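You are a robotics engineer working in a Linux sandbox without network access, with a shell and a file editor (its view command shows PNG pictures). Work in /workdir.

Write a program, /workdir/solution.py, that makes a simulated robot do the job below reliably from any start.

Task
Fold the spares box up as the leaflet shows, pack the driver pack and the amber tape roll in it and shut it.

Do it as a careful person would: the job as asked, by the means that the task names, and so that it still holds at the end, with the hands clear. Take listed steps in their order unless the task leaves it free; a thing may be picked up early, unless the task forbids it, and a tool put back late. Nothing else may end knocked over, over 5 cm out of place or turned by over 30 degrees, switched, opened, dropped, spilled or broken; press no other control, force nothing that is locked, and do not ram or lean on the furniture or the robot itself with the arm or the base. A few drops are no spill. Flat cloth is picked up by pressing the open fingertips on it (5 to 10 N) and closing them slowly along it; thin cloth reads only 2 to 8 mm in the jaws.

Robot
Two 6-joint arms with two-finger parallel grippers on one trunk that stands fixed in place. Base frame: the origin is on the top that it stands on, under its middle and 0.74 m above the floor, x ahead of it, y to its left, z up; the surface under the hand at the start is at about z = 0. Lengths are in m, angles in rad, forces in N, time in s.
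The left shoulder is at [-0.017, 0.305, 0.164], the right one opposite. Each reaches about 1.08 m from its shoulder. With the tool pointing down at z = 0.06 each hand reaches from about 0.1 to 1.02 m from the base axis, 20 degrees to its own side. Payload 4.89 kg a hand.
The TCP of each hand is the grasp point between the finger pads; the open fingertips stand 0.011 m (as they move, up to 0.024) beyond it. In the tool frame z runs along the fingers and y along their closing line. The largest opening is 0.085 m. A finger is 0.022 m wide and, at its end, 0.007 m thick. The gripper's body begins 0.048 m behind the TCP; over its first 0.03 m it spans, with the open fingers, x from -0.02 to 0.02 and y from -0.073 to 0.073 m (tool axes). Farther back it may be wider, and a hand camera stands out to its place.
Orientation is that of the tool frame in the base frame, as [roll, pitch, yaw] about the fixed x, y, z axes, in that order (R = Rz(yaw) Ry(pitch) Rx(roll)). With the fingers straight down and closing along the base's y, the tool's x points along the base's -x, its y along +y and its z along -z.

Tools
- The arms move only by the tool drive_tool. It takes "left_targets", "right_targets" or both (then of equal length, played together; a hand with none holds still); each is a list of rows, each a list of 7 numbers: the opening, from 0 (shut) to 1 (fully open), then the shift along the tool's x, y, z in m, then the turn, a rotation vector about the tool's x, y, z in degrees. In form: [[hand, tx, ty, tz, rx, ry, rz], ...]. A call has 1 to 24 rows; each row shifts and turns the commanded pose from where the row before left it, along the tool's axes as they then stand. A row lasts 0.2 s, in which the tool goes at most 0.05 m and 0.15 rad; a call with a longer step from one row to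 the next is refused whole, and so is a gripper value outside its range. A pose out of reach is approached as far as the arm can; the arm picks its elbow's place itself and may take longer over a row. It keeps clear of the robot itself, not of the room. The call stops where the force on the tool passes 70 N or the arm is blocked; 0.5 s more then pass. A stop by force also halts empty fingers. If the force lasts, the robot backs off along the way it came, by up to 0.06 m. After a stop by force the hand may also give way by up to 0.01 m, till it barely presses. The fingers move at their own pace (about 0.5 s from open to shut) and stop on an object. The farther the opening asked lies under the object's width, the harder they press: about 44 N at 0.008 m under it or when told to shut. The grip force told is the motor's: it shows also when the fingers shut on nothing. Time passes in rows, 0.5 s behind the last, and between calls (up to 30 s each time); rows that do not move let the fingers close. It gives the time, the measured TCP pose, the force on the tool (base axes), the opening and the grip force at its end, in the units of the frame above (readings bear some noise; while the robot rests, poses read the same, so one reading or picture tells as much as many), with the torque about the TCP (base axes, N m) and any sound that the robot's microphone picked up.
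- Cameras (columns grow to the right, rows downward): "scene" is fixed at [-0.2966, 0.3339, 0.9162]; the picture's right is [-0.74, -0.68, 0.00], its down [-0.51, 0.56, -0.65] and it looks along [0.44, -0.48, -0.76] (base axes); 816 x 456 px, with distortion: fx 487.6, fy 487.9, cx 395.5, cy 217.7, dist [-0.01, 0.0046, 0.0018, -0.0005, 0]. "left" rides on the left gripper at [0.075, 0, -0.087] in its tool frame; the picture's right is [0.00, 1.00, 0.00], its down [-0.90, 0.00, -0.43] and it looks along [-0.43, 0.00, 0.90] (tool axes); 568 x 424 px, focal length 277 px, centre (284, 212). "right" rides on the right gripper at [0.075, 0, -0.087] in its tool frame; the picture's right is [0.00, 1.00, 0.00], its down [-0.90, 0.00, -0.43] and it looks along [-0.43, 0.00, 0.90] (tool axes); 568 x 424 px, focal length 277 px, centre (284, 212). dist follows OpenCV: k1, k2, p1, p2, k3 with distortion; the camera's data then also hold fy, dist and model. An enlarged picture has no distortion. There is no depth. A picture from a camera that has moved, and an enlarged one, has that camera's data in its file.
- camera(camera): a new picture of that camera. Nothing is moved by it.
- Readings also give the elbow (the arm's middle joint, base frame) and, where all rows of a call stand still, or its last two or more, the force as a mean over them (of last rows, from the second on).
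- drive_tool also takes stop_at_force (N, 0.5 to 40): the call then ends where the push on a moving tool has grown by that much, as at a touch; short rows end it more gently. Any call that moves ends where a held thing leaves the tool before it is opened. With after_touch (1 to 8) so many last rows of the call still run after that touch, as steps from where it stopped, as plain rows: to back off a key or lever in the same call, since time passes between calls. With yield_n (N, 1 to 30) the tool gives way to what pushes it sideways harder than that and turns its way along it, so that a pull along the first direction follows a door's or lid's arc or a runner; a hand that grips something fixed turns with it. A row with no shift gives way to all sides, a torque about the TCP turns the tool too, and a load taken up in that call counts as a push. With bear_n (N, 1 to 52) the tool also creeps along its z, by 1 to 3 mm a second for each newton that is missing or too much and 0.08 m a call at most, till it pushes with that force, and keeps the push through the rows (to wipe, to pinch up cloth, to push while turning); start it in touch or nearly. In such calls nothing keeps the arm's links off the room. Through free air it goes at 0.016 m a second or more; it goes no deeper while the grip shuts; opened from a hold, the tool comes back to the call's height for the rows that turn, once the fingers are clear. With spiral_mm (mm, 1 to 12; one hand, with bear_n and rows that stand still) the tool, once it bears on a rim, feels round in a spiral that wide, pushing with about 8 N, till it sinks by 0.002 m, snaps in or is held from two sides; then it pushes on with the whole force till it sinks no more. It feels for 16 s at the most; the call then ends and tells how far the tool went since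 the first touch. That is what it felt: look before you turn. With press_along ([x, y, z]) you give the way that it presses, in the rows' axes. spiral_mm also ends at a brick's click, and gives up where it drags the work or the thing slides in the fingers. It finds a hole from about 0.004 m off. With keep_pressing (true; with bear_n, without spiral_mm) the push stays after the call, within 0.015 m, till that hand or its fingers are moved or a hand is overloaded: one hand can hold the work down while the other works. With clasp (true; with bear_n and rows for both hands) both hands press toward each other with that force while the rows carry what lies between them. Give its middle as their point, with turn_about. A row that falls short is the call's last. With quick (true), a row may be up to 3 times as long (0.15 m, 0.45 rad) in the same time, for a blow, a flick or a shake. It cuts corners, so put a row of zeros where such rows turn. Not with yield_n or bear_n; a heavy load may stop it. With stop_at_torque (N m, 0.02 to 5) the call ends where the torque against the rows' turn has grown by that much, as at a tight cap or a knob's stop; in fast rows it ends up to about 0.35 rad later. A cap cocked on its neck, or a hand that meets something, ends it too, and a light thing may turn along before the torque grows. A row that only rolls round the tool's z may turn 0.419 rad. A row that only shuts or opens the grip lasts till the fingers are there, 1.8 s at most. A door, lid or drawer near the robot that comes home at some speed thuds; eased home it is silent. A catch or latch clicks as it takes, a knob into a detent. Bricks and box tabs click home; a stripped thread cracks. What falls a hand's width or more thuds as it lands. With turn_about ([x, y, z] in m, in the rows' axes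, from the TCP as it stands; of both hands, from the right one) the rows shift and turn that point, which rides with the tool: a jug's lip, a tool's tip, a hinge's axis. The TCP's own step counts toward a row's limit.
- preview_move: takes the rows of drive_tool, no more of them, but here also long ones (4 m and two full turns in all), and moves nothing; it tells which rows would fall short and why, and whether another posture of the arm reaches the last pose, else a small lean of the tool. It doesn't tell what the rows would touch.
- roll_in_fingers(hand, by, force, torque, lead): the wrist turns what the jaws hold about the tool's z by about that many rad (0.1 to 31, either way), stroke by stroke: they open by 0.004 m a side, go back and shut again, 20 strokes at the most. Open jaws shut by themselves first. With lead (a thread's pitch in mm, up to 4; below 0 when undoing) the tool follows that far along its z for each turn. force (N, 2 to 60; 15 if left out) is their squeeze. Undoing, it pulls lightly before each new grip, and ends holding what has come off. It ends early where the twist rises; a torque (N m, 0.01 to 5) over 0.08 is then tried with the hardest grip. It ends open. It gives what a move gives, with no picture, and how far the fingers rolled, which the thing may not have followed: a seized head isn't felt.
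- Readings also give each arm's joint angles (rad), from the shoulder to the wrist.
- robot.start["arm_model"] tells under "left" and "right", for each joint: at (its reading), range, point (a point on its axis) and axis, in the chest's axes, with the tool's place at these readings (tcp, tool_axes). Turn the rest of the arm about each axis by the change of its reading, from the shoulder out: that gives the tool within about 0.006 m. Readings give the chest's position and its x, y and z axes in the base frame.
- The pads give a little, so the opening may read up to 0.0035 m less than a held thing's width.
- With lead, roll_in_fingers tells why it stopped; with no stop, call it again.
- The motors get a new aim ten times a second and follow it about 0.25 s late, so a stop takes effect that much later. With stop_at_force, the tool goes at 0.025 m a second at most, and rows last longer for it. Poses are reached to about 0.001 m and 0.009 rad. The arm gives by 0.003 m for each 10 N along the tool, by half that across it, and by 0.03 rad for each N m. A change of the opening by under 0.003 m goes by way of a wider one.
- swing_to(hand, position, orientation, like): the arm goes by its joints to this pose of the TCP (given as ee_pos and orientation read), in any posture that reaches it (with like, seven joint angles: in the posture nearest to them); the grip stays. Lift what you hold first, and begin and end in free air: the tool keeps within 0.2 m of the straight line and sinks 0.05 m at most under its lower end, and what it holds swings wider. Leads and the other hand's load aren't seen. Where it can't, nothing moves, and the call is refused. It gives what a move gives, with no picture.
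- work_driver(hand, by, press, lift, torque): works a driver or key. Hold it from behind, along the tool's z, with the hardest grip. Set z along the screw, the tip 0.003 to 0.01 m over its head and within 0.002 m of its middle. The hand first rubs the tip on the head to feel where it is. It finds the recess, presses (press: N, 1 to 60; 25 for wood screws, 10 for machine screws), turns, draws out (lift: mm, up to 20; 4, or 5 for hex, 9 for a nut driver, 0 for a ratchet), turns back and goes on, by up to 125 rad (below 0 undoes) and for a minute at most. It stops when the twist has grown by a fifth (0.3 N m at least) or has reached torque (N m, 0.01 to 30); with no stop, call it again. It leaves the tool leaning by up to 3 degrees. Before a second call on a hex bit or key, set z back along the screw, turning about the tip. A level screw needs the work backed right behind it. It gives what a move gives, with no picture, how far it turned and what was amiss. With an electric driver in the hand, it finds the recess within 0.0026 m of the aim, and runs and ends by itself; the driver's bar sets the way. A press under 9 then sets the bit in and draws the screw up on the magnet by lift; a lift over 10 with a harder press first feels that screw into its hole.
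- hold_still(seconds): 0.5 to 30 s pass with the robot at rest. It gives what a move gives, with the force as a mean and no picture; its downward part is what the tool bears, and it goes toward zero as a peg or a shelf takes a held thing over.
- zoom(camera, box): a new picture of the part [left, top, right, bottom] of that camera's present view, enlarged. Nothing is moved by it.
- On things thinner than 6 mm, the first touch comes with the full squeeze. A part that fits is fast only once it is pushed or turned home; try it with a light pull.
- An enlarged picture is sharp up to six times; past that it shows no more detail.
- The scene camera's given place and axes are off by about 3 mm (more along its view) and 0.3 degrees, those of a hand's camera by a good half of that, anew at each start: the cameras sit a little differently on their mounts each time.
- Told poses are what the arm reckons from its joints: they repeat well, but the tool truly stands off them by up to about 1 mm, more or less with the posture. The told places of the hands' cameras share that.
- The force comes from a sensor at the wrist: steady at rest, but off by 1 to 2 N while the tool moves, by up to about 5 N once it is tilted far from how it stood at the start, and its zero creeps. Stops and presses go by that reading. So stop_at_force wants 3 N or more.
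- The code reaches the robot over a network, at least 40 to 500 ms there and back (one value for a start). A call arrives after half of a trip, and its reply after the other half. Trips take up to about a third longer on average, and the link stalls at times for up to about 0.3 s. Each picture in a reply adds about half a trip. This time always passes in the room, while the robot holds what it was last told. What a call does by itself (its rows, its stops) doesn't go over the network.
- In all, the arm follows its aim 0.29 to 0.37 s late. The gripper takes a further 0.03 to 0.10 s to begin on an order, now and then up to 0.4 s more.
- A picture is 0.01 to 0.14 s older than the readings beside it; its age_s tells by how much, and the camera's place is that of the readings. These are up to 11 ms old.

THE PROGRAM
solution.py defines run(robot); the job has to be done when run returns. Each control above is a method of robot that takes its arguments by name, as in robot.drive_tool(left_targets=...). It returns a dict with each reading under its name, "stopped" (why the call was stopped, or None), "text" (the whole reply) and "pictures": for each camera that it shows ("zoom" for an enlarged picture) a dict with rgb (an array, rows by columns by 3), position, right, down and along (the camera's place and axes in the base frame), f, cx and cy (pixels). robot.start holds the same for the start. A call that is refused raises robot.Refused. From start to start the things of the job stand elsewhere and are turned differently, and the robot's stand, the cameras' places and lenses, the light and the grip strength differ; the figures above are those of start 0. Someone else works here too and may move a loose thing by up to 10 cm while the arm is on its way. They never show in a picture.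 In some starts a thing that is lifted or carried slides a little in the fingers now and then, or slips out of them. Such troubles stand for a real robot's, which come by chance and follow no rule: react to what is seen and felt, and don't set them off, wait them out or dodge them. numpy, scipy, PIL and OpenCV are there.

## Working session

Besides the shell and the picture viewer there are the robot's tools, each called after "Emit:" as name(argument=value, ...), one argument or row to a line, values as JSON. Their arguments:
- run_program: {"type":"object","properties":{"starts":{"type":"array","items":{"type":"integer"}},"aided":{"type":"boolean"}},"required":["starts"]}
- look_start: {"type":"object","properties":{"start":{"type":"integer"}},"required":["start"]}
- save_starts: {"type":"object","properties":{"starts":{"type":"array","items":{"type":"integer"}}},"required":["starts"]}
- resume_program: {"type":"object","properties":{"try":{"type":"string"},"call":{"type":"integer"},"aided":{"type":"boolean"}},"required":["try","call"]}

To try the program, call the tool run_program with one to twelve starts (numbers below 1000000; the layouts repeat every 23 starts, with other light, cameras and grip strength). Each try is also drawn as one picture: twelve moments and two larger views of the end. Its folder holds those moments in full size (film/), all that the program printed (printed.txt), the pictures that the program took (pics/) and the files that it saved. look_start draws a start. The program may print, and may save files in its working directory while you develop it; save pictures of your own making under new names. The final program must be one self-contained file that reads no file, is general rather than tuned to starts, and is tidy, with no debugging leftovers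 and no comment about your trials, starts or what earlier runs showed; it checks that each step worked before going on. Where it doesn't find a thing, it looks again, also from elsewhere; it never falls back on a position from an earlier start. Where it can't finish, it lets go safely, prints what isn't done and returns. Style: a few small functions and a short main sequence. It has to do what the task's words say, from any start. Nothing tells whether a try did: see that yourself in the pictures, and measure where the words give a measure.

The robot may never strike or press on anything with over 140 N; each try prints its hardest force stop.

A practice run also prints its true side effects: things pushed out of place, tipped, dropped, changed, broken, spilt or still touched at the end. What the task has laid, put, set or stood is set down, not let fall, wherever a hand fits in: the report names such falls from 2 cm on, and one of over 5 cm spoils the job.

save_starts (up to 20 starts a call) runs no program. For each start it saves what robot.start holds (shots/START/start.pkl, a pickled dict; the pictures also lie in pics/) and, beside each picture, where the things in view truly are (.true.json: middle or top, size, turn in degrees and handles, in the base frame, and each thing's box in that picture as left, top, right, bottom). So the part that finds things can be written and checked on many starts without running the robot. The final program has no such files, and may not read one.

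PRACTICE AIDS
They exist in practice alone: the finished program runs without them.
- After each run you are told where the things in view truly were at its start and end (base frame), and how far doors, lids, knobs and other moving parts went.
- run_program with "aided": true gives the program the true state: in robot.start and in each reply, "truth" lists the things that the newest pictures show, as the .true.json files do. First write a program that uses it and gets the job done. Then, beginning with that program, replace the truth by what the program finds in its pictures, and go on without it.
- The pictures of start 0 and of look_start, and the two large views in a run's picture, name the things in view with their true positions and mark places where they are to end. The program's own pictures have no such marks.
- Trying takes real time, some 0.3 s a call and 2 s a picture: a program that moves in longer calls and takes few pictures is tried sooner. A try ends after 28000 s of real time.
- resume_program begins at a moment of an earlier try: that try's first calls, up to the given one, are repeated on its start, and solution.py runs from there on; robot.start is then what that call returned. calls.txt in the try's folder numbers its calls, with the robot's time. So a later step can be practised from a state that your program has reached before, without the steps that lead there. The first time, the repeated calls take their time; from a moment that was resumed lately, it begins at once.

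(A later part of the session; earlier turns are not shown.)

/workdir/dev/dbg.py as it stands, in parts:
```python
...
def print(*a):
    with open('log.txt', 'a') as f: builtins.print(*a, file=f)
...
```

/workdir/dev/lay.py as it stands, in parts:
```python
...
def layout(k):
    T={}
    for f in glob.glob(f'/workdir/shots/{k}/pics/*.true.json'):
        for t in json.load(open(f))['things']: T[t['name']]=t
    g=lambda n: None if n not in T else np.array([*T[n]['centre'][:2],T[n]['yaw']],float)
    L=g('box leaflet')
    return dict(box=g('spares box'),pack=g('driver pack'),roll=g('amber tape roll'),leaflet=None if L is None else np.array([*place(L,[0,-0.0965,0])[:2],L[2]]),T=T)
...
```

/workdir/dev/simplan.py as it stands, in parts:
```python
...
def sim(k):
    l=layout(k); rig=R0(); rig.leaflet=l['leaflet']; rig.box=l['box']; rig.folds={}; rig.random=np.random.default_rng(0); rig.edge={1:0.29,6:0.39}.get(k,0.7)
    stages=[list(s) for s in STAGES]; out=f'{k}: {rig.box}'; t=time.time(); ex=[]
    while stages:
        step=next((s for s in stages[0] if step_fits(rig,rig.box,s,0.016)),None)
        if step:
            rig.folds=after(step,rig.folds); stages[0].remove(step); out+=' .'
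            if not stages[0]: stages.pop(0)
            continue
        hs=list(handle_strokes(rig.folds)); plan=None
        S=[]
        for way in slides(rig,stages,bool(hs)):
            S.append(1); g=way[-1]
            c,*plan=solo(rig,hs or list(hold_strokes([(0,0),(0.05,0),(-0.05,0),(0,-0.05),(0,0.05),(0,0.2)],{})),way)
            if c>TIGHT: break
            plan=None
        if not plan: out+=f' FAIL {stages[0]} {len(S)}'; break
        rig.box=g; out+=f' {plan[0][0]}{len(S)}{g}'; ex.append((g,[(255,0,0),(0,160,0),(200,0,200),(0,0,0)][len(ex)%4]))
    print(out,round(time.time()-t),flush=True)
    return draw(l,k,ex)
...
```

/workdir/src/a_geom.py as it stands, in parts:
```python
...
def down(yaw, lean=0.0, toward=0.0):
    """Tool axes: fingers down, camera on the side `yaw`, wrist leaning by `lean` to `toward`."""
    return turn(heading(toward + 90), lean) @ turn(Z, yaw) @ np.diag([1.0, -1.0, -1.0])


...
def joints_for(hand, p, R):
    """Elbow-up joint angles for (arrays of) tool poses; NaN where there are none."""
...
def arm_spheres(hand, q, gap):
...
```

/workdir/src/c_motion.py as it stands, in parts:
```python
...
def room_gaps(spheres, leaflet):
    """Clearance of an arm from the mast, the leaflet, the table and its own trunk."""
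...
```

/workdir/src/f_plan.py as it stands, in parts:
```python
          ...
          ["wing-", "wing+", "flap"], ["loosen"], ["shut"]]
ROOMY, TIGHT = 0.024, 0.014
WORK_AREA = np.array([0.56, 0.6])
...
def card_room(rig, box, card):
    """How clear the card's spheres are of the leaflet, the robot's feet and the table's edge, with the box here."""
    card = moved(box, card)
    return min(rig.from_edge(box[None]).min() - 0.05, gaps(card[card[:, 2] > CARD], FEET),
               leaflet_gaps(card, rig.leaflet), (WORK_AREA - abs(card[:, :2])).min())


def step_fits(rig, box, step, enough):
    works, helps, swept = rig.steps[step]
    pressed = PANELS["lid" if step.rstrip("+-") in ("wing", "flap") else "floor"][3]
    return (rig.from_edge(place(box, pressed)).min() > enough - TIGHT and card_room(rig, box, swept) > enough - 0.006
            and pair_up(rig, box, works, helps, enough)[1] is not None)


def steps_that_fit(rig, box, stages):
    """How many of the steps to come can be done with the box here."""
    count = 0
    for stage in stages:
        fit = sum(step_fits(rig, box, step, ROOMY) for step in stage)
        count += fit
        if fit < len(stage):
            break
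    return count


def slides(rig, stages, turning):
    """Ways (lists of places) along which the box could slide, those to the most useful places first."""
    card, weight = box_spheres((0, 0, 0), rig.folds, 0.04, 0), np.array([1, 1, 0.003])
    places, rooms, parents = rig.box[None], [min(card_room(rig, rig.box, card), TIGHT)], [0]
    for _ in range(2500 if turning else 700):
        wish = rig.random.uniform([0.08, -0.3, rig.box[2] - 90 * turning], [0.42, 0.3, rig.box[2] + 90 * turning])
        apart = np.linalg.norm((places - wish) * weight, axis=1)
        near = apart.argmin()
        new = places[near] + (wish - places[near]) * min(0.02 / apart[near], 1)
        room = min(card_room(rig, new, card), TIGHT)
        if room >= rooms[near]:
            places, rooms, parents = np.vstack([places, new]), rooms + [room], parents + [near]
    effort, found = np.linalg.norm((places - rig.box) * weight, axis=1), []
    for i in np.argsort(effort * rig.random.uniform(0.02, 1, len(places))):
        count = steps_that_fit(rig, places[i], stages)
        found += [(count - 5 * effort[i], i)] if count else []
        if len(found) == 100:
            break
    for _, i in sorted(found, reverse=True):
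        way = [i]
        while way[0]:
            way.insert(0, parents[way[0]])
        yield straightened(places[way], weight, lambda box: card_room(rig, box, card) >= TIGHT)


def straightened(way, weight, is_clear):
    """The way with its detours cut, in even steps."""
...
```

```bash
cd /workdir && cat dev/x1.py dev/x2.py dev/e17.py dev/e18.py dev/m.py; cat tmp/k.py; cat shots/4/pics/*scene*.true.json | head -c 5000; ls shots/4/pics
```

```text
def let_go(rig):
    if rig.holder:
        hand, rig.holder = rig.holder[0], None
        p, R, gap = rig.aim[hand]
        rig.drive(hand, [shifted(rig.aim[hand], 0.02*Z), shifted(rig.aim[hand], 0.02*Z - 0.08 * R[:, 2])])
def hold(rig, hand, pose, press=0.011):
    if rig.holder and rig.holder[0]==hand and np.linalg.norm(rig.holder[1][0]-pose[0])<0.008 and np.linalg.norm(angle_between(rig.holder[1],pose))<0.1: return
    let_go(rig)
    hov=shifted(pose, 0.01*Z-0.08*pose[1][:,2])
    if gaps(poses_spheres(hand,[hov,pose]),rig.spheres(other(hand))).min()<0.02 or rig.route(hand,hov) is None: park(rig,other(hand))
    rig.travel(hand, hov)
    rig.drive(hand, [shifted(pose,0.01*Z), shifted(pose,0.002*Z), shifted(pose,-0.002*Z), shifted(pose,-0.007*Z), shifted(pose,-press*Z)])
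    rig.holder=(hand,pose)
def park(rig,hand):
    rig.travel(hand,(np.array([0.3,-0.25,0.33])*MIRROR[hand],down(180),0.0))
def fold(rig,name,strokes,spots,apex,dbg=True,press=0.011,wait=0):
    t0=time.time()
    things=np.concatenate([box_spheres(rig.box,rig.folds),box_spheres(rig.box,{**rig.folds,**apex})])
    c,hand,stroke,pose=plan_fold(rig,rig.box,list(strokes),hold_poses(spots),things)
    print('##',name,hand,round(c,3),local(rig.box,pose[0]),round(time.time()-t0,1))
    hold(rig,other(hand),pose,press)
    rig.travel(hand,in_base(rig.box,stroke[0][0])[0])
    for i,(leg,step) in enumerate(stroke):
        rig.drive(hand,in_base(rig.box,leg),step)
        if i==len(stroke)-2 and wait: rig.reading=rig.robot.hold_still(seconds=wait)
        if i==len(stroke)-2 or dbg>1: show(rig,i); peek(rig,hand,'apex')
    peek(rig,hand,'rest',save=name); rig.folds=true_folds(); 
def begin(robot):
    rig=Rig(robot); note(robot.start); RIGS.append(rig)
    for c in ('scene','left','right'): peek(rig,c)
    rig.box=true_box(); rig.leaflet=true_leaflet(); rig.folds=true_folds()
    return rig
PROFILE=np.array([[0,0,0],[0,0.007,0],[0,0.0125,0.007]])
def on_inner(front, over, radius, yaw, lean=0, gap=0.0, slack=None, sink=0, rim=None):
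    rim=over/2 if rim is None else rim
    F,t=panel_frame('inner',{'front':front,'rim':rim,'inner':over-rim})
    point=F@(PANELS['inner'][1]-radius*Y-CARD/2*Z)+t-sink*Z
    R=down(yaw,lean,-90); T=turn(X,lean); prof=PROFILE@T.T
    point=np.maximum(point-prof[np.argmax(prof@F[:,2])],[-1,-1,0.004])
    if slack is not None: gap=(point[1]+0.0832+slack)/T[1,1]
    return point-gap/2*T[:,1]-tip_depth(gap)*R[:,2],R,gap
def right_strokes(s):
    for yaw in range(0,360,90):
      for y in (-0.06,-0.03):
        R=down(yaw); half=0.011 if yaw%180==0 else 0.0125
        at=lambda out:(np.array([s*(0.0878+half+out),y,0.036+tip_depth(0)]),R,0.0)
        yield [([above(at(0.024)),at(0.024)],0.04),([at(-0.002)]*3,0.01),([at(0.012),above(at(0.012))],0.04)]
def front_strokes():
  for yaw in (0,180):
    R=down(yaw); G=0.055
    out=touch_pose(np.array([0,-0.2,0.004]),R,Y)
    st=pry_stroke(np.array([0,-0.137,CARD/2]),-Y,0.0505,R,0.006,60)
    st+=[([out]+[on_inner(a,b,0.046,yaw,sink=0.008) for a,b in [(0,20),(10,35),(25,45)]]+[on_inner(a,b,r,yaw) for a,b,r in [(45,45,0.036),(65,42,0.028),(86,42,0.02)]],0.012)]
    st+=[([on_inner(a,b,r,yaw,rim=c) for a,b,r,c in L],0.005) for L in ([(90,55,0.019,25),(90,70,0.019,35)],[(90,88,0.019,52)])]
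    e=st[-1][0][-1]
    st+=[([shifted(e,-d*Z)],0.005) for d in (0.008,0.014,0.02)]
    st+=[([e]+[on_inner(a,b,r,yaw) for a,b,r in [(80,80,0.022),(65,75,0.03),(45,60,0.04),(30,50,0.04)]],0.02)]
    st+=[([shifted(st[-1][0][-1],0.03*Z-0.01*Y),on_inner(30,55,0.04,yaw,30,G)],0.03)]
    st+=[([on_inner(a,b,0.04,yaw,30,G) for a,b in [(45,62),(60,70),(75,75),(85,85)]],0.012)]
    st+=[([on_inner(90,b,r,yaw,l,slack=s) for b,r,l,s in L],0.008) for L in ([(95,0.036,30,0.002),(110,0.036,30,0),(122,0.036,28,0)],[(134,0.036,23,0),(145,0.036,18,0)],[(155,0.036,12,0),(165,0.036,7,0)],[(172,0.036,3,0),(179,0.036,0,0)])]
    e=st[-1][0][-1]
    st+=[([shifted(e,0*Z,0.0)]*3,0.01),([shifted(e,-0.012*Z,0.0)]*2,0.005),([shifted(e,0*Z,0.03)]*2,0.01),([shifted(e,0.08*Z,0.03)],0.03)]
    yield st
def shift_tray(rig,hand,goal,yaw=0):
    g=lambda gap,z:(np.array([0,-0.0783,z+tip_depth(0.01)]),down(yaw),gap)
    rig.travel(hand,in_base(rig.box,[g(0.035,0.085)])[0])
    rig.drive(hand,in_base(rig.box,[g(0.035,0.025),g(0.0,0.025),g(0.0,0.026)]))
    rig.drive(hand,[in_base(rig.box+(np.array(goal)-rig.box)*k,[g(0.0,0.026)])[0] for k in np.linspace(0,1,6)],0.02,0.06); rig.box=np.array(goal)
    rig.drive(hand,in_base(rig.box,[g(0.0,0.025),g(0.035,0.025),g(0.035,0.085)])); peek(rig,hand); rig.box=true_box()
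def on_lid(back,lid,radius,R,sink=0.0):
    point=folded('lid',{'back':back,'lid':lid},PANELS['lid'][1]+radius*Y-CARD/2*Z)-sink*Z
    return touch_pose(point,R,-Y)
def lift_strokes(flap=99):
    for yaw in (0,180):
        def at(back,gap,out=0.0):
            point=folded('flap',{'back':back,'flap':flap},PANELS['flap'][1]+(0.014+out)*Y)
            R=down(yaw,back+flap-90,-90)
            return point-tip_depth(0)*R[:,2],R,gap
        yield [([at(0,0.03,0.06),at(0,0.03)],0.03),([at(0,0.0)]+[at(a,0.0) for a in range(5,41,5)],0.03),([at(40,0.03),at(40,0.03,0.02)],0.03)]
def shut_strokes():
    for yaw in (90,270):
        R=down(yaw)
        out=touch_pose(np.array([0,0.3,0.006]),R,-Y)
        st=[([above(out,0.12),out],0.04),([on_lid(a,0,0.153,R,0.014) for a in (6,12,20,30,45,60)],0.02),([on_lid(a,0,0.153,R,0.014) for a in (70,80,89)],0.02)]
        st+=[([on_lid(89,a,0.138,R) for a in L],0.012) for L in ((10,),(20,),(30,))]
        yield st
def on_flap(lid,flap,d,R,back=88):
    point=folded('flap',{'back':back,'lid':lid+90-back,'flap':flap},PANELS['flap'][1]+d*Y-CARD/2*Z)
    return touch_pose(point,R,Y)
def side_hold(rig,hand,s,yaw=90):
    tw=0 if s>0 else 180
    R=down(tw+yaw,25,tw)
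    pose=in_base(rig.box,[touch_pose(np.array([s*0.085,0.0,0.0537]),R,-s*X)])[0]; ax=pose[1][:,2]
    rig.travel(hand,shifted(pose,-0.04*ax))
    rig.drive(hand,[shifted(pose,0.004*Z),shifted(pose,-0.007*Z)],0.005); rig.holder=(hand,pose)
def on_flap(lid,flap,d,R,back=89):
    point=folded('flap',{'back':back,'lid':lid+90-back,'flap':flap},PANELS['flap'][1]+d*Y-CARD/2*Z)
    return touch_pose(point,R,Y)
def rim_hold(rig,hand):
    R=down(-90,22,-90)
    p=np.array([0,-0.0832,0.0535])-tip_depth(0)*R[:,2]+0.005*R[:,0]
    pose=in_base(rig.box,[(p,R,0.0)])[0]; ax=pose[1][:,2]
    rig.travel(hand,shifted(pose,-0.04*ax))
    rig.drive(hand,[shifted(pose,-0.004*ax),shifted(pose,0.004*ax-0.005*Z)],0.005); rig.holder=(hand,pose)
    return (p,R,0.0)
def run(robot):
    rig=begin(robot); n=[0]
    def go(hand,leg,step=0.012):
        S=poses_spheres(hand,in_base(rig.box,leg)); 
        stop=rig.drive(hand,in_base(rig.box,leg),step); show(rig,n[0]); peek(rig,'left',save=f'l{n[0]:02d}'); n[0]+=1
        if stop or 'out of reach' in rig.reading['text'] or np.linalg.norm(rig.force(hand))>20: raise Failed(stop)
    if rig.folds.get('flap',0)<60:
        _,crease,way,_=PANELS['flap']
        sts=[crease_stroke(crease,way,0.042,down(y),40,136) for y in (90,270)]
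        for s in sts: s[0]=([above(s[0][0][0])]+s[0][0],0.03)
        fold(rig,'flap',sts,[(0,0.15),(0,0.12)],{'flap':130}); rig.box=true_box()
        let_go(rig)
        for h in HANDS: park(rig,h)
    def wing_lift():
        for s_,yaw in itertools.product((1,-1),(90,270)):
            def at(back,gap):
                F,t=panel_frame('back',{'back':back}); R=down(yaw,10,90)
                return F@(np.array([s_*0.0818,0.225,0.02])-tip_depth(0)*R[:,2])+t,F@R,gap
            yield [([above(at(0,0.025)),at(0,0.025)],0.04),([at(0,0.0)]+[at(a,0.0) for a in range(0,37,6)],0.03),([at(36,0.025),shifted(at(36,0.025),0.04*Z)],0.03)]
    c,hand,st,pose=plan_fold(rig,rig.box,list(wing_lift()),hold_poses([(0,-0.01)]),box_spheres(rig.box,rig.folds)); print(c,hand)
    hold(rig,other(hand),pose,0.009)
    rig.travel(hand,in_base(rig.box,st[0][0])[0])
    for leg,step in st:
        for k in range(3):
            stop=rig.drive(hand,in_base(rig.box,leg),step); show(rig,'lift'); peek(rig,'left')
            if not stop: break
            rig.drive(other(hand),[shifted(pose,-0.009*Z)]); leg=leg[-1:]
    let_go(rig); rig.box=true_box(); rig.folds=true_folds(); park(rig,'right')
    held=rim_hold(rig,'left'); show(rig,'hold'); peek(rig,'left'); rig.box=true_box()
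    P=lambda y,z,l:touch_pose(np.array([0,y,z]),down(90,l,90),-Y)
    rig.travel('right',in_base(rig.box,[P(0.32,0.12,0)])[0])
    go('right',[P(0.32,0.008,0),P(0.3,0.008,0),P(0.285,0.03,0),P(0.26,0.08,0),P(0.24,0.105,0),P(0.2,0.135,0)],0.02)
    go('right',[P(0.15,0.15,5)]); go('right',[P(0.115,0.13,25)]); go('right',[P(0.0835,0.122,25)]); R=down(90,25,90)
    go('right',[on_lid(89,a,0.07,R) for a in (10,20,30)],0.01)
    go('right',[on_lid(89,a,0.07,R) for a in (40,50,58)],0.01)
    closeup(rig,'a',(0,0.0,0.05),0.18)
    F=down(-90,10,-90)
    go('left',[shifted(held,0.01*Z),shifted(held,0.02*Z-0.02*Y),shifted(on_flap(58,70,0.028,F),-0.04*Y+0.015*Z),shifted(on_flap(58,70,0.028,F),-0.005*Y+0.012*Z)])
    go('left',[on_flap(60,72,0.028,F)],0.005)
    stop=touch_pose(np.array([0,0.0835,0.04]),R,-Y)
    go('right',[on_lid(88,58,r,R) for r in (0.04,0.01)]+[shifted(stop,0.015*Z),stop],0.008)
    closeup(rig,'b',(0,0.0,0.05),0.18)
    for a,f in ((63,82),(67,94),(70,103),(75,103),(78,101)):
        go('left',[on_flap(a,f,0.027,F)],0.005)
    closeup(rig,'c',(0,0.0,0.05),0.18)
    e=on_flap(78,101,0.027,F)
    go('left',[shifted(e,-0.012*Y)],0.004)
    go('left',[shifted(e,-0.012*Y+0.06*Z)])
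    top=lambda a:touch_pose(folded('lid',{'back':90,'lid':a},PANELS['lid'][1]+0.135*Y-CARD/2*Z),F,-Z)
    for L in ((66,82),(88,),(91,),(93,)): go('left',[top(a) for a in L],0.008)
    go('left',[top(60)],0.01)
    go('right',[shifted(stop,0.02*Y),shifted(stop,0.02*Y+0.08*Z)],0.01)
    rig.holder=None; rig.folds=true_folds()
    rig.reading=robot.hold_still(seconds=20); peek(rig,'left',full=True)
    for h in HANDS: park(rig,h)
    closeup(rig,'z',(0,0.0,0.02),0.18); peek(rig,'left',full=True)
def on_flap(lid,flap,d,R,back=89):
    point=folded('flap',{'back':back,'lid':lid+90-back,'flap':flap},PANELS['flap'][1]+d*Y-CARD/2*Z)
    return touch_pose(point,R,Y)
def rim_hold(rig,hand):
    R=down(-90,22,-90)
    p=np.array([0,-0.0832,0.0535])-tip_depth(0)*R[:,2]+0.005*R[:,0]
    pose=in_base(rig.box,[(p,R,0.0)])[0]; ax=pose[1][:,2]
    rig.travel(hand,shifted(pose,-0.04*ax))
    rig.drive(hand,[shifted(pose,-0.004*ax),shifted(pose,0.004*ax-0.005*Z)],0.005); rig.holder=(hand,pose)
    return (p,R,0.0)
def run(robot):
    rig=begin(robot); n=[0]
    def go(hand,leg,step=0.012):
        S=poses_spheres(hand,in_base(rig.box,leg)); 
        stop=rig.drive(hand,in_base(rig.box,leg),step); show(rig,n[0]); peek(rig,'left',save=f'l{n[0]:02d}'); n[0]+=1
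        if stop or 'out of reach' in rig.reading['text'] or np.linalg.norm(rig.force(hand))>35: raise Failed(stop)
    R=down(90,25,90)
    rig.aim['left']=shifted(rig.aim['left'],0*Z,0.0); rig.aim['right']=in_base(rig.box,[on_lid(89,58,0.07,R)])[0]
    F=down(-90,5,-90)
    G=lambda y,z:touch_pose(np.array([0,y,z]),F,Y)
    go('left',[G(-0.11,0.085)])
    go('right',[on_lid(89,a,0.07,R) for a in (62,66)],0.005)
    go('left',[G(y,z) for y,z in ((-0.088,0.085),(-0.078,0.078),(-0.069,0.07),(-0.069,0.059))],0.005)
    closeup(rig,'b',(0,0.0,0.05),0.18)
    for a in (72,79): go('right',[on_lid(89,a,0.07,R)],0.004)
    closeup(rig,'c',(0,0.0,0.05),0.18)
    go('left',[G(-0.09,0.06),G(-0.09,0.11)])
    top=lambda a:touch_pose(folded('lid',{'back':90,'lid':a},PANELS['lid'][1]+0.14*Y-CARD/2*Z),F,-Z)
    for L in ((68,82),(88,),(91,),(93,)): go('left',[top(a) for a in L],0.008)
    go('right',[on_lid(89,40,0.07,R)],0.01)
    go('left',[top(60)],0.004)
    rig.holder=None; rig.folds=true_folds()
    rig.reading=robot.hold_still(seconds=20); peek(rig,'left',full=True)
    for h in HANDS: park(rig,h)
    closeup(rig,'z',(0,0.0,0.02),0.18); peek(rig,'left',full=True)
#!/usr/bin/env python3
"""montage: m.py [-c cols] [-w width] files... -> tmp/a.png ; names without / are taken from the newest run"""
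import sys,glob,os
from PIL import Image, ImageDraw
a=sys.argv[1:]; cols=2; W=None; run=sorted(glob.glob('/workdir/runs/*'),key=lambda p:int(os.path.basename(p).split('_')[0]))[-1]
while a and a[0][0]=='-':
    if a[0]=='-c': cols=int(a[1])
    if a[0]=='-w': W=int(a[1])
    if a[0]=='-r': run=glob.glob(f'/workdir/runs/{int(a[1]):03d}_*')[0]
    a=a[2:]
fs=[]
for x in a:
    fs+=sorted(glob.glob(x if x[0]=='/' else os.path.join(run,x if x.endswith('g') else x+'.png')))
ims=[Image.open(f).convert('RGB') for f in fs]
if W: ims=[i.resize((W,int(i.height*W/i.width)),Image.LANCZOS) for i in ims]
w=max(i.width for i in ims); h=max(i.height for i in ims)
out=Image.new('RGB',(w*min(cols,len(ims)),h*((len(ims)+cols-1)//cols)))
for k,(i,f) in enumerate(zip(ims,fs)):
    ImageDraw.Draw(i).text((3,3),os.path.basename(os.path.dirname(f))[:14]+' '+os.path.basename(f)[:-4],fill=(255,0,0)); out.paste(i,((k%cols)*w,(k//cols)*h))
out.save('/workdir/tmp/a.png'); print(run,len(fs),out.size)
import sys,pickle,json; sys.path.insert(0,'src')
from a_geom import *
def proj(p,X_):
    d=X_-np.array(p['position']); z=d@p['along']; x=d@p['right']/z; y=d@p['down']/z
    k=p.get('dist',[0]*5); r=x*x+y*y; s=1+k[0]*r+k[1]*r*r
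    return np.stack([p['cx']+p['f']*(x*s+2*k[2]*x*y+k[3]*(r+2*x*x)),p['cy']+p.get('fy',p['f'])*(y*s+k[2]*(r+2*y*y)+2*k[3]*x*y)],-1),z
ims=[]
for s in (18,8,6,12):
    d=pickle.load(open(f'shots/{s}/start.pkl','rb')); p=d['pictures']['scene']; im=p['rgb'].copy()
    S=[MAST]
    for h in HANDS:
        R=Rotation.from_euler('xyz',d[h+'_orientation']).as_matrix(); q=joints_for(h,np.array(d[h+'_ee_pos']),R)
        sk=skeleton(h,q); print(q.round(3),d[h+'_joint angles'],np.abs(sk[5]-d[h+'_ee_pos']).max().round(5),np.abs(sk[6]-R).max().round(5)); S.append(arm_spheres(h,q,0.085))
    S=np.concatenate(S); uv,z=proj(p,S[:,:3])
    for (u,v),zz,r in zip(uv,z,S[:,3]):
        if zz>0.1 and abs(u)<3000 and abs(v)<3000: cv2.circle(im,(int(u),int(v)),int(p['f']*r/zz),(255,0,0),1)
    for t in json.load(open(f'shots/{s}/pics/000_scene.true.json'))['things']:
        if t['name']=='box leaflet':
            P=place((*t['centre'][:2],t['yaw']),[[-.21,-.0965,0],[.21,-.0965,0],[.21,.043,.265],[-.21,.043,.265]])
            cv2.polylines(im,[proj(p,P)[0].astype('i4')],True,(0,0,255))
    ims.append(im)
cv2.imwrite('tmp/a.png',np.vstack([np.hstack(ims[:2]),np.hstack(ims[2:])])[:,:,::-1])
{"time_s": 0.0, "things": [{"name": "spares box", "centre": [0.248, -0.04, 0.002], "size": [0.173, 0.163, 0.003], "yaw": 160.0, "tilt": 0, "foot_top_z": [0.0, 0.003], "box": [314, 147, 419, 246]}, {"name": "spares box inside", "top": [0.248, -0.042, 0.003], "size": [0.146, 0.126], "yaw": 160.0}, {"name": "amber tape roll", "centre": [0.004, 0.179, 0.008], "size": [0.054, 0.054, 0.016], "yaw": 50.0, "tilt": 0, "foot_top_z": [0.0, 0.016], "box": [394, 325, 420, 353]}, {"name": "box leaflet", "centre": [0.564, -0.037, 0.133], "size": [0.42, 0.193, 0.265], "yaw": -85.0, "tilt": 0, "foot_top_z": [0.0, 0.265], "box":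 [126, -22, 334, 221]}, {"name": "spares box left front ear", "centre": [0.39, 0.022, 0.002], "handles": [[0.388, 0.047, 0.002]], "moves": "turns", "axis": [0.94, -0.34, 0.0], "pivot": [0.381, -0.006, 0.002], "now": -0.0, "shut_open": [90.0, 0.0], "box": [284, 170, 314, 200]}, {"name": "spares box left side", "centre": [0.354, -0.079, 0.002], "moves": "turns", "axis": [-0.34, -0.94, 0.0], "pivot": [0.329, -0.07, 0.002], "now": 0.0, "shut_open": [90.0, 0.0], "box": [302, 132, 372, 186]}, {"name": "spares box left back ear", "centre": [0.317, -0.179, 0.002], "handles": [[0.3, -0.196, 0.002]], "moves": "turns", "axis": [-0.94, 0.34, 0.0], "pivot": [0.327, -0.153, 0.002], "now": 0.0, "shut_open": [90.0, 0.0], "box": [359, 122, 391, 147]}, {"name": "spares box front wall", "centre": [0.285, 0.06, 0.002], "moves": "turns", "axis": [0.94, -0.34, 0.0], "pivot": [0.276, 0.036, 0.002], "now": -0.0, "shut_open": [90.0, 0.0], "box": [295, 186, 360, 254]}, {"name": "spares box wall top", "centre": [0.295, 0.087, 0.002], "moves": "turns", "axis": [0.94, -0.34, 0.0], "pivot": [0.294, 0.084, 0.002], "now": -0.0, "shut_open": [90.0, 0.0], "box": [293, 201, 331, 247]}, {"name": "spares box inner wall", "centre": [0.305, 0.114, 0.002], "handles": [[0.31, 0.13, 0.002]], "moves": "turns", "axis": [0.94, -0.34, 0.0], "pivot": [0.296, 0.09, 0.002], "now": -0.0, "shut_open": [90.0, 0.0], "box": [275, 202, 326, 246]}, {"name": "spares box left lid wing", "centre": [0.271, -0.275, 0.002], "handles": [[0.281, -0.291, 0.002]], "moves": "turns", "axis": [-0.34, -0.94, 0.0], "pivot": [0.254, -0.265, 0.002], "now": 0.0, "shut_open": [90.0, 0.0], "box": [392, 95, 440, 135]}, {"name": "spares box back wall", "centre": [0.211, -0.141, 0.002], "moves": "turns", "axis": [-0.94, 0.34, 0.0], "pivot": [0.22,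 -0.117, 0.002], "now": -0.0, "shut_open": [90.0, 0.0], "box": [373, 135, 437, 202]}]}000_left.json
000_left.png
000_left.true.json
000_right.json
000_right.png
000_right.true.json
000_scene.json
000_scene.png
000_scene.true.json
```

View /workdir/start0/pics/000_scene.png

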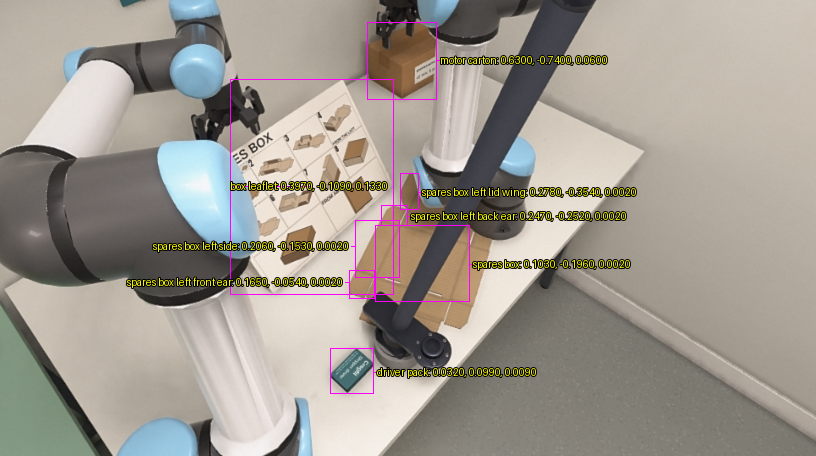

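```bash
cd /workdir && python3 - <<'E'
import re
s=open('src/f_plan.py').read()
s=s.replace('''def steps_that_fit(rig, box, stages):
    """How many of the steps to come can be done with the box here."""
    count = 0
    for stage in stages:
        fit = sum(step_fits(rig, box, step, ROOMY) for step in stage)''','''def steps_that_fit(rig, box, stages, enough):
    """How many of the steps to come can be done with the box here."""
    count = 0
    for stage in stages:
        fit = sum(step_fits(rig, box, step, enough) for step in stage)''')
s=s.replace('''    effort, found = np.linalg.norm((places - rig.box) * weight, axis=1), []
    for i in np.argsort(effort * rig.random.uniform(0.02, 1, len(places))):
        count = steps_that_fit(rig, places[i], stages)
        found += [(count - 5 * effort[i], i)] if count else []
        if len(found) == 100:
            break
    for _, i in sorted(found, reverse=True):
        way = [i]
        while way[0]:
            way.insert(0, parents[way[0]])
        yield straightened(places[way], weight, lambda box: card_room(rig, box, card) >= TIGHT)
''','''    effort = np.linalg.norm((places - rig.box) * weight, axis=1)
    for enough in (ROOMY, SNUG):
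        found = []
        for i in np.argsort(effort * rig.random.uniform(0.02, 1, len(places))):
            count = steps_that_fit(rig, places[i], stages, enough)
            found += [(count - 5 * effort[i], i)] if count else []
            if len(found) == 100:
                break
        for _, i in sorted(found, reverse=True):
            way = [i]
            while way[0]:
                way.insert(0, parents[way[0]])
            yield straightened(places[way], weight, lambda box: card_room(rig, box, card) >= TIGHT)
''')
s=s.replace("ROOMY, TIGHT = 0.024, 0.014","ROOMY, SNUG, TIGHT = 0.024, 0.017, 0.012")
open('src/f_plan.py','w').write(s)
s=open('dev/simplan.py').read()
s=s.replace("step_fits(rig,rig.box,s,0.016)","step_fits(rig,rig.box,s,TIGHT+0.001)")
open('dev/simplan.py','w').write(s)
E
cd dev && time OMP_NUM_THREADS=1 python3 simplan.py 0 5 11 21 1 6
```

```text
0: [   0.1   -0.2 -158. ] r1[   0.1    -0.16 -158.  ] . . . l1[   0.17   -0.03 -183.23] . . . . r1[   0.3     0.23 -253.87] . . . l1[   0.28    0.28 -212.29] . . . 8
5: [   0.09   -0.18 -158.  ] r1[   0.1    -0.15 -158.  ] . . . l2[   0.17   -0.03 -184.53] . . . . r4[   0.15   -0.06 -204.04] . r1[   0.17    0.01 -190.02] . . l1[   0.17    0.06 -165.43] . . l1[   0.19    0.02 -166.64] . 13
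11: [  0.09  -0.2  150.  ] r1[  0.14  -0.18 150.  ] . . . . l1[  0.29   0.07 138.38] . . . . . . l1[  0.28   0.06 156.95] . . . 9
21: [   0.06   -0.17 -157.  ] . . l1[   0.24    0.06 -193.62] . . . . . . . l1[   0.25    0.13 -206.86] . . . . 8
1: [  0.02  -0.24 -18.  ] r1[  0.12  -0.24 -18.  ] . . . r1[ 0.11  0.13 44.91] . . . . . l1[ 0.19 -0.02  8.34] . . r1[ 0.15 -0.12 -6.37] . . r1[ 0.19 -0.05  2.03] . 7
6: [  0.22   0.   -37.  ] . r1[ 0.26  0.09 12.16] . . . . . . . r1[ 0.27 -0.07 -2.55] . . . . . 7
real	0m29.778s
user	0m52.534s
sys	0m0.357s
```

```bash
cd /workdir/dev && df -h /workdir | tail -1 && du -sh ../runs && python3 lay.py && python3 -c "
from lay import *
np.set_printoptions(precision=2,suppress=True,linewidth=200)
for k in range(23):
    l=layout(k); print(k,l['box'],l['leaflet'],l['pack'],l['roll'],[n for n in l['T'] if not n.startswith(('spares','driver pack','amber','box leaf'))])
"
```

```text
/dev/vda        252G  2.1G   80G   3% /
556M	../runs
0 [   0.1   -0.2 -158. ] [  0.3   -0.12 -86.  ] [ 0.03  0.1  91.  ] None ['motor carton']
1 [  0.02  -0.24 -18.  ] None [  0.21  -0.42 -19.  ] [ 0.12 -0.65 26.  ] []
2 [  0.15  -0.07 175.  ] [  0.45  -0.07 -89.  ] [ 0.12  0.24 83.  ] [   0.32    0.1  -173.  ] []
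3 [   0.18   -0.08 -146.  ] [  0.45  -0.06 -72.  ] [ 0.31  0.15 61.  ] [0.12 0.16 0.  ] []
4 [  0.25  -0.04 160.  ] [  0.47  -0.05 -85.  ] None [ 0.    0.18 50.  ] []
5 [   0.09   -0.18 -158.  ] [  0.32  -0.1  -80.  ] [   0.19    0.1  -141.  ] [  0.07   0.23 121.  ] ['motor carton']
6 [  0.22   0.   -37.  ] None [  0.05  -0.19 -41.  ] [ 0.33 -0.2   6.  ] []
7 [   0.07   -0.16 -180.  ] [  0.39  -0.21 -70.  ] [   0.18    0.21 -152.  ] [  0.26   0.04 112.  ] ['motor carton']
8 [  0.09  -0.16 168.  ] [   0.43   -0.11 -108.  ] [  0.14   0.14 166.  ] [ 0.29  0.04 73.  ] ['motor carton']
9 [  0.23   0.   156.  ] [  0.42  -0.03 -84.  ] [ 0.24  0.3  85.  ] [ 0.03  0.18 64.  ] ['clogged hot end']
10 [   0.2    -0.15 -161.  ] [  0.4   -0.11 -93.  ] [ 0.23  0.18 29.  ] [  0.11   0.12 -52.  ] ['motor carton']
11 [  0.09  -0.2  150.  ] [  0.34  -0.22 -98.  ] [  0.16   0.05 115.  ] [  0.16   0.16 148.  ] []
12 [   0.08    0.16 -179.  ] [   0.4     0.13 -109.  ] [  0.21   0.4  177.  ] [   0.28    0.26 -175.  ] []
13 [  0.03  -0.17 176.  ] [  0.4   -0.15 -79.  ] [  0.27   0.2  -49.  ] [  0.3   -0.03 121.  ] ['motor carton']
14 [  0.08   0.23 158.  ] [  0.4   0.2 -99. ] [ 0.31  0.52 -8.  ] [ 0.16  0.62 63.  ] []
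15 [   0.19   -0.01 -166.  ] [   0.42   -0.16 -108.  ] [ 0.25  0.27 99.  ] [  0.05   0.28 -41.  ] []
16 [   0.17   -0.06 -178.  ] [  0.43  -0.12 -91.  ] [  0.14   0.26 115.  ] [ 0.24  0.21 70.  ] ['motor unit']
17 [  0.13  -0.17 169.  ] [   0.43   -0.08 -104.  ] [   0.09    0.18 -161.  ] [0.26 0.09 9.  ] ['motor carton']
18 [  0.16  -0.04 173.  ] [  0.44  -0.1  -70.  ] None [   0.25    0.22 -159.  ] ['clogged hot end', 'new hot end']
19 [  0.19  -0.16 157.  ] [  0.4   -0.22 -85.  ] [ 0.39  0.22 67.  ] [   0.07    0.21 -169.  ] []
20 [  0.17  -0.14 162.  ] [  0.42  -0.01 -99.  ] [ 0.22  0.16 11.  ] [   0.06    0.15 -178.  ] ['motor carton']
21 [   0.06   -0.17 -157.  ] [  0.34  -0.11 -97.  ] [  0.23   0.24 103.  ] [ 0.12  0.12 71.  ] ['motor carton']
22 [   0.23   -0.12 -173.  ] [  0.48  -0.1  -91.  ] None [  0.09   0.13 -92.  ] []
```

View /workdir/tmp/a.png

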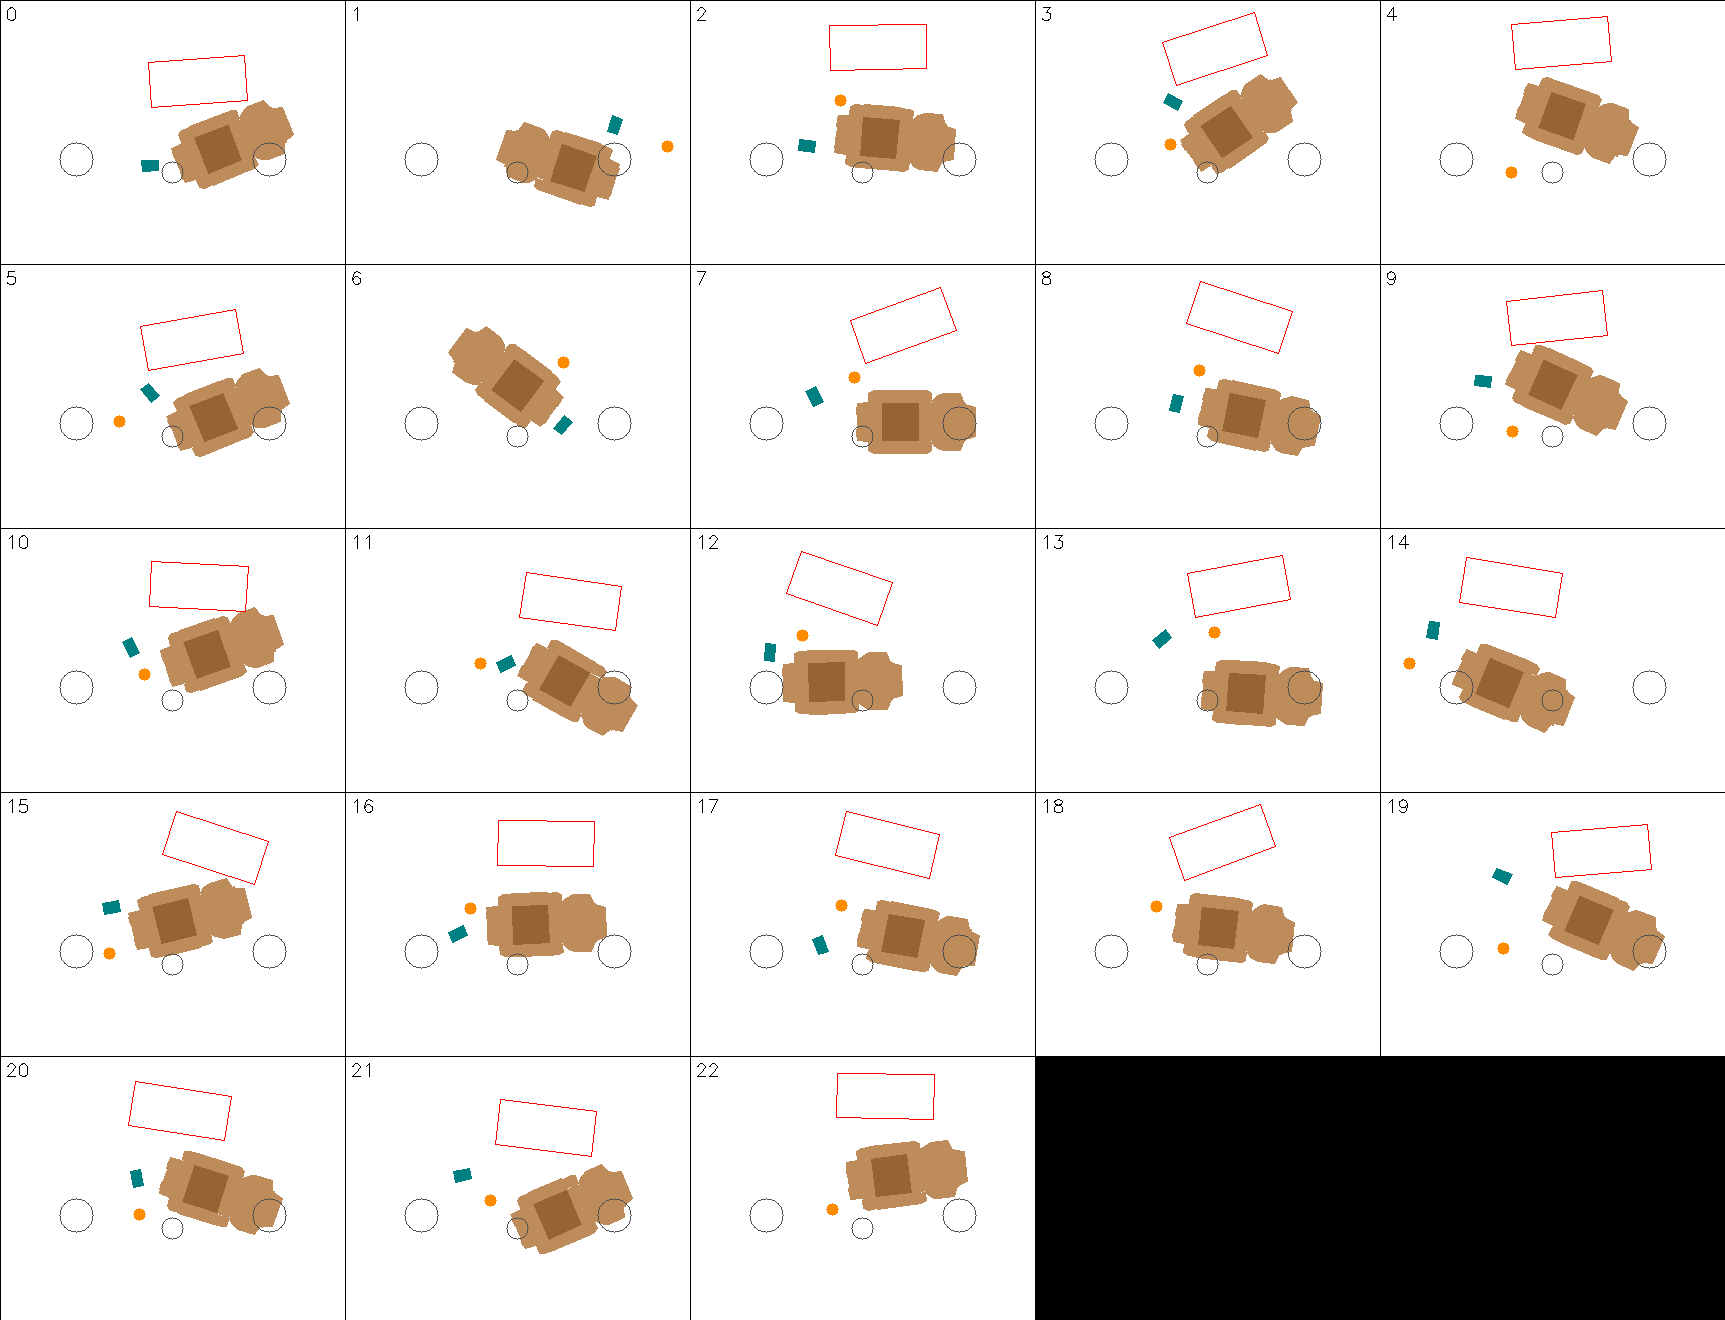

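```bash
cd /workdir/dev && python3 -c "
from lay import *
np.set_printoptions(precision=2,suppress=True,linewidth=200)
for k in list(range(23))+[23,24,29,47,52,1000,1001,1002]:
    l=layout(k); d=pickle.load(open(f'/workdir/shots/{k}/start.pkl','rb'))
    print(k,np.array(d['left_ee_pos']),np.array(d['right_ee_pos']),[(n[:9],t['centre'][:2],t['yaw']) for n,t in l['T'].items() if not n.startswith(('spares','driver pack','amber','box leaf'))])
for p,y in [((0.22,-0.15,0.42),180),((0.25,-0.2,0.42),-90),((0.33,-0.45,0.42),90),((0.38,-0.5,0.36),180),((0.3,-0.6,0.42),-90),((0.3,-0.15,0.42),-30),((0.15,-0.15,0.42),90)]:
    q=joints_for('right',np.array(p),down(y)); print(p,y,q,room_gaps(arm_spheres('right',q,0.085),None))
print(d['arm_model']['right']['joints'][-1] if 'joints' in d['arm_model']['right'] else d['arm_model']['right'].keys())
"
```

```text
0 [ 0.47 -0.02  0.26] [ 0.53 -0.58  0.24] [('motor car', [0.63, -0.74], -94.0)]
1 [ 0.39 -0.04  0.34] [ 0.21 -0.91  0.27] []
2 [0.38 0.66 0.33] [ 0.57 -0.18  0.3 ] []
3 [0.67 0.41 0.23] [ 0.55 -0.11  0.29] []
4 [0.54 0.38 0.32] [ 0.55 -0.09  0.28] []
5 [ 0.39 -0.03  0.27] [ 0.45 -0.52  0.26] [('motor car', [0.63, -0.74], -94.0)]
6 [0.56 0.04 0.33] [ 0.53 -0.55  0.31] []
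7 [0.64 0.09 0.26] [ 0.51 -0.5   0.24] [('motor car', [0.63, -0.74], -94.0)]
8 [0.56 0.07 0.27] [ 0.56 -0.4   0.29] [('motor car', [0.63, -0.74], -94.0)]
9 [0.32 0.77 0.33] [ 0.56 -0.01  0.31] [('clogged h', [0.38, 1.12], -90.0)]
10 [0.64 0.12 0.24] [ 0.56 -0.38  0.26] [('motor car', [0.68, -0.69], -94.0)]
11 [0.56 0.01 0.3 ] [ 0.44 -0.42  0.33] []
12 [0.18 0.82 0.31] [0.47 0.02 0.27] []
13 [ 0.39 -0.03  0.33] [ 0.54 -0.54  0.27] [('motor car', [0.63, -0.74], -94.0)]
14 [0.21 0.93 0.29] [0.38 0.07 0.29] []
15 [0.44 0.51 0.23] [0.38 0.06 0.3 ] []
16 [0.34 0.71 0.24] [ 0.47 -0.08  0.34] [('motor uni', [0.26, 1.08], -90.0)]
17 [0.56 0.06 0.32] [ 0.48 -0.5   0.31] [('motor car', [0.63, -0.74], -94.0)]
18 [0.3  0.77 0.31] [0.48 0.01 0.28] [('clogged h', [0.38, 1.07], -90.0), ('new hot e', [0.38, 1.11], -90.0)]
19 [0.52 0.35 0.27] [ 0.61 -0.21  0.32] []
20 [0.53 0.18 0.32] [ 0.63 -0.43  0.24] [('motor car', [0.68, -0.69], -94.0)]
21 [0.63 0.06 0.26] [ 0.47 -0.43  0.26] [('motor car', [0.63, -0.74], -94.0)]
22 [0.52 0.21 0.26] [ 0.56 -0.18  0.27] []
23 [0.56 0.01 0.33] [ 0.48 -0.55  0.25] [('motor car', [0.63, -0.74], -94.0)]
24 [ 0.39 -0.05  0.33] [ 0.14 -0.79  0.32] []
29 [0.56 0.03 0.23] [ 0.47 -0.4   0.31] []
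47 [ 0.39 -0.03  0.32] [ 0.21 -0.92  0.26] []
52 [0.56 0.07 0.28] [ 0.46 -0.41  0.24] []
1000 [ 0.47 -0.03  0.24] [ 0.56 -0.46  0.29] [('motor car', [0.63, -0.74], -94.0)]
1001 [0.18 0.82 0.32] [0.39 0.04 0.3 ] []
1002 [ 0.47 -0.03  0.25] [ 0.51 -0.51  0.33] [('motor car', [0.63, -0.74], -94.0)]
(0.22, -0.15, 0.42) 180 [ 0.59 -0.46  1.73  1.27  1.57  0.59] 0.15123726606368826
(0.25, -0.2, 0.42) -90 [ 0.38 -0.52  1.76  1.23  1.57 -1.19] 0.14992886942394013
(0.33, -0.45, 0.42) 90 [-0.63 -0.57  1.78  1.2   1.57  0.94] 0.08246673390922454
(0.38, -0.5, 0.36) 180 [-0.66 -0.45  1.88  1.43  1.57 -0.66] 0.1223539795358084
(0.3, -0.6, 0.42) -90 [-1.11 -0.5   1.75  1.25  1.57 -2.68] 0.15047413258980102
(0.3, -0.15, 0.42) -30 [ 0.46 -0.35  1.66  1.32  1.57 -2.15] 0.1534275340615818
(0.15, -0.15, 0.42) 90 [ 0.76 -0.54  1.76  1.22  1.57  2.33] 0.14955845537281337
dict_keys(['at', 'range', 'point', 'axis', 'slides', 'tcp', 'tool_axes'])
```

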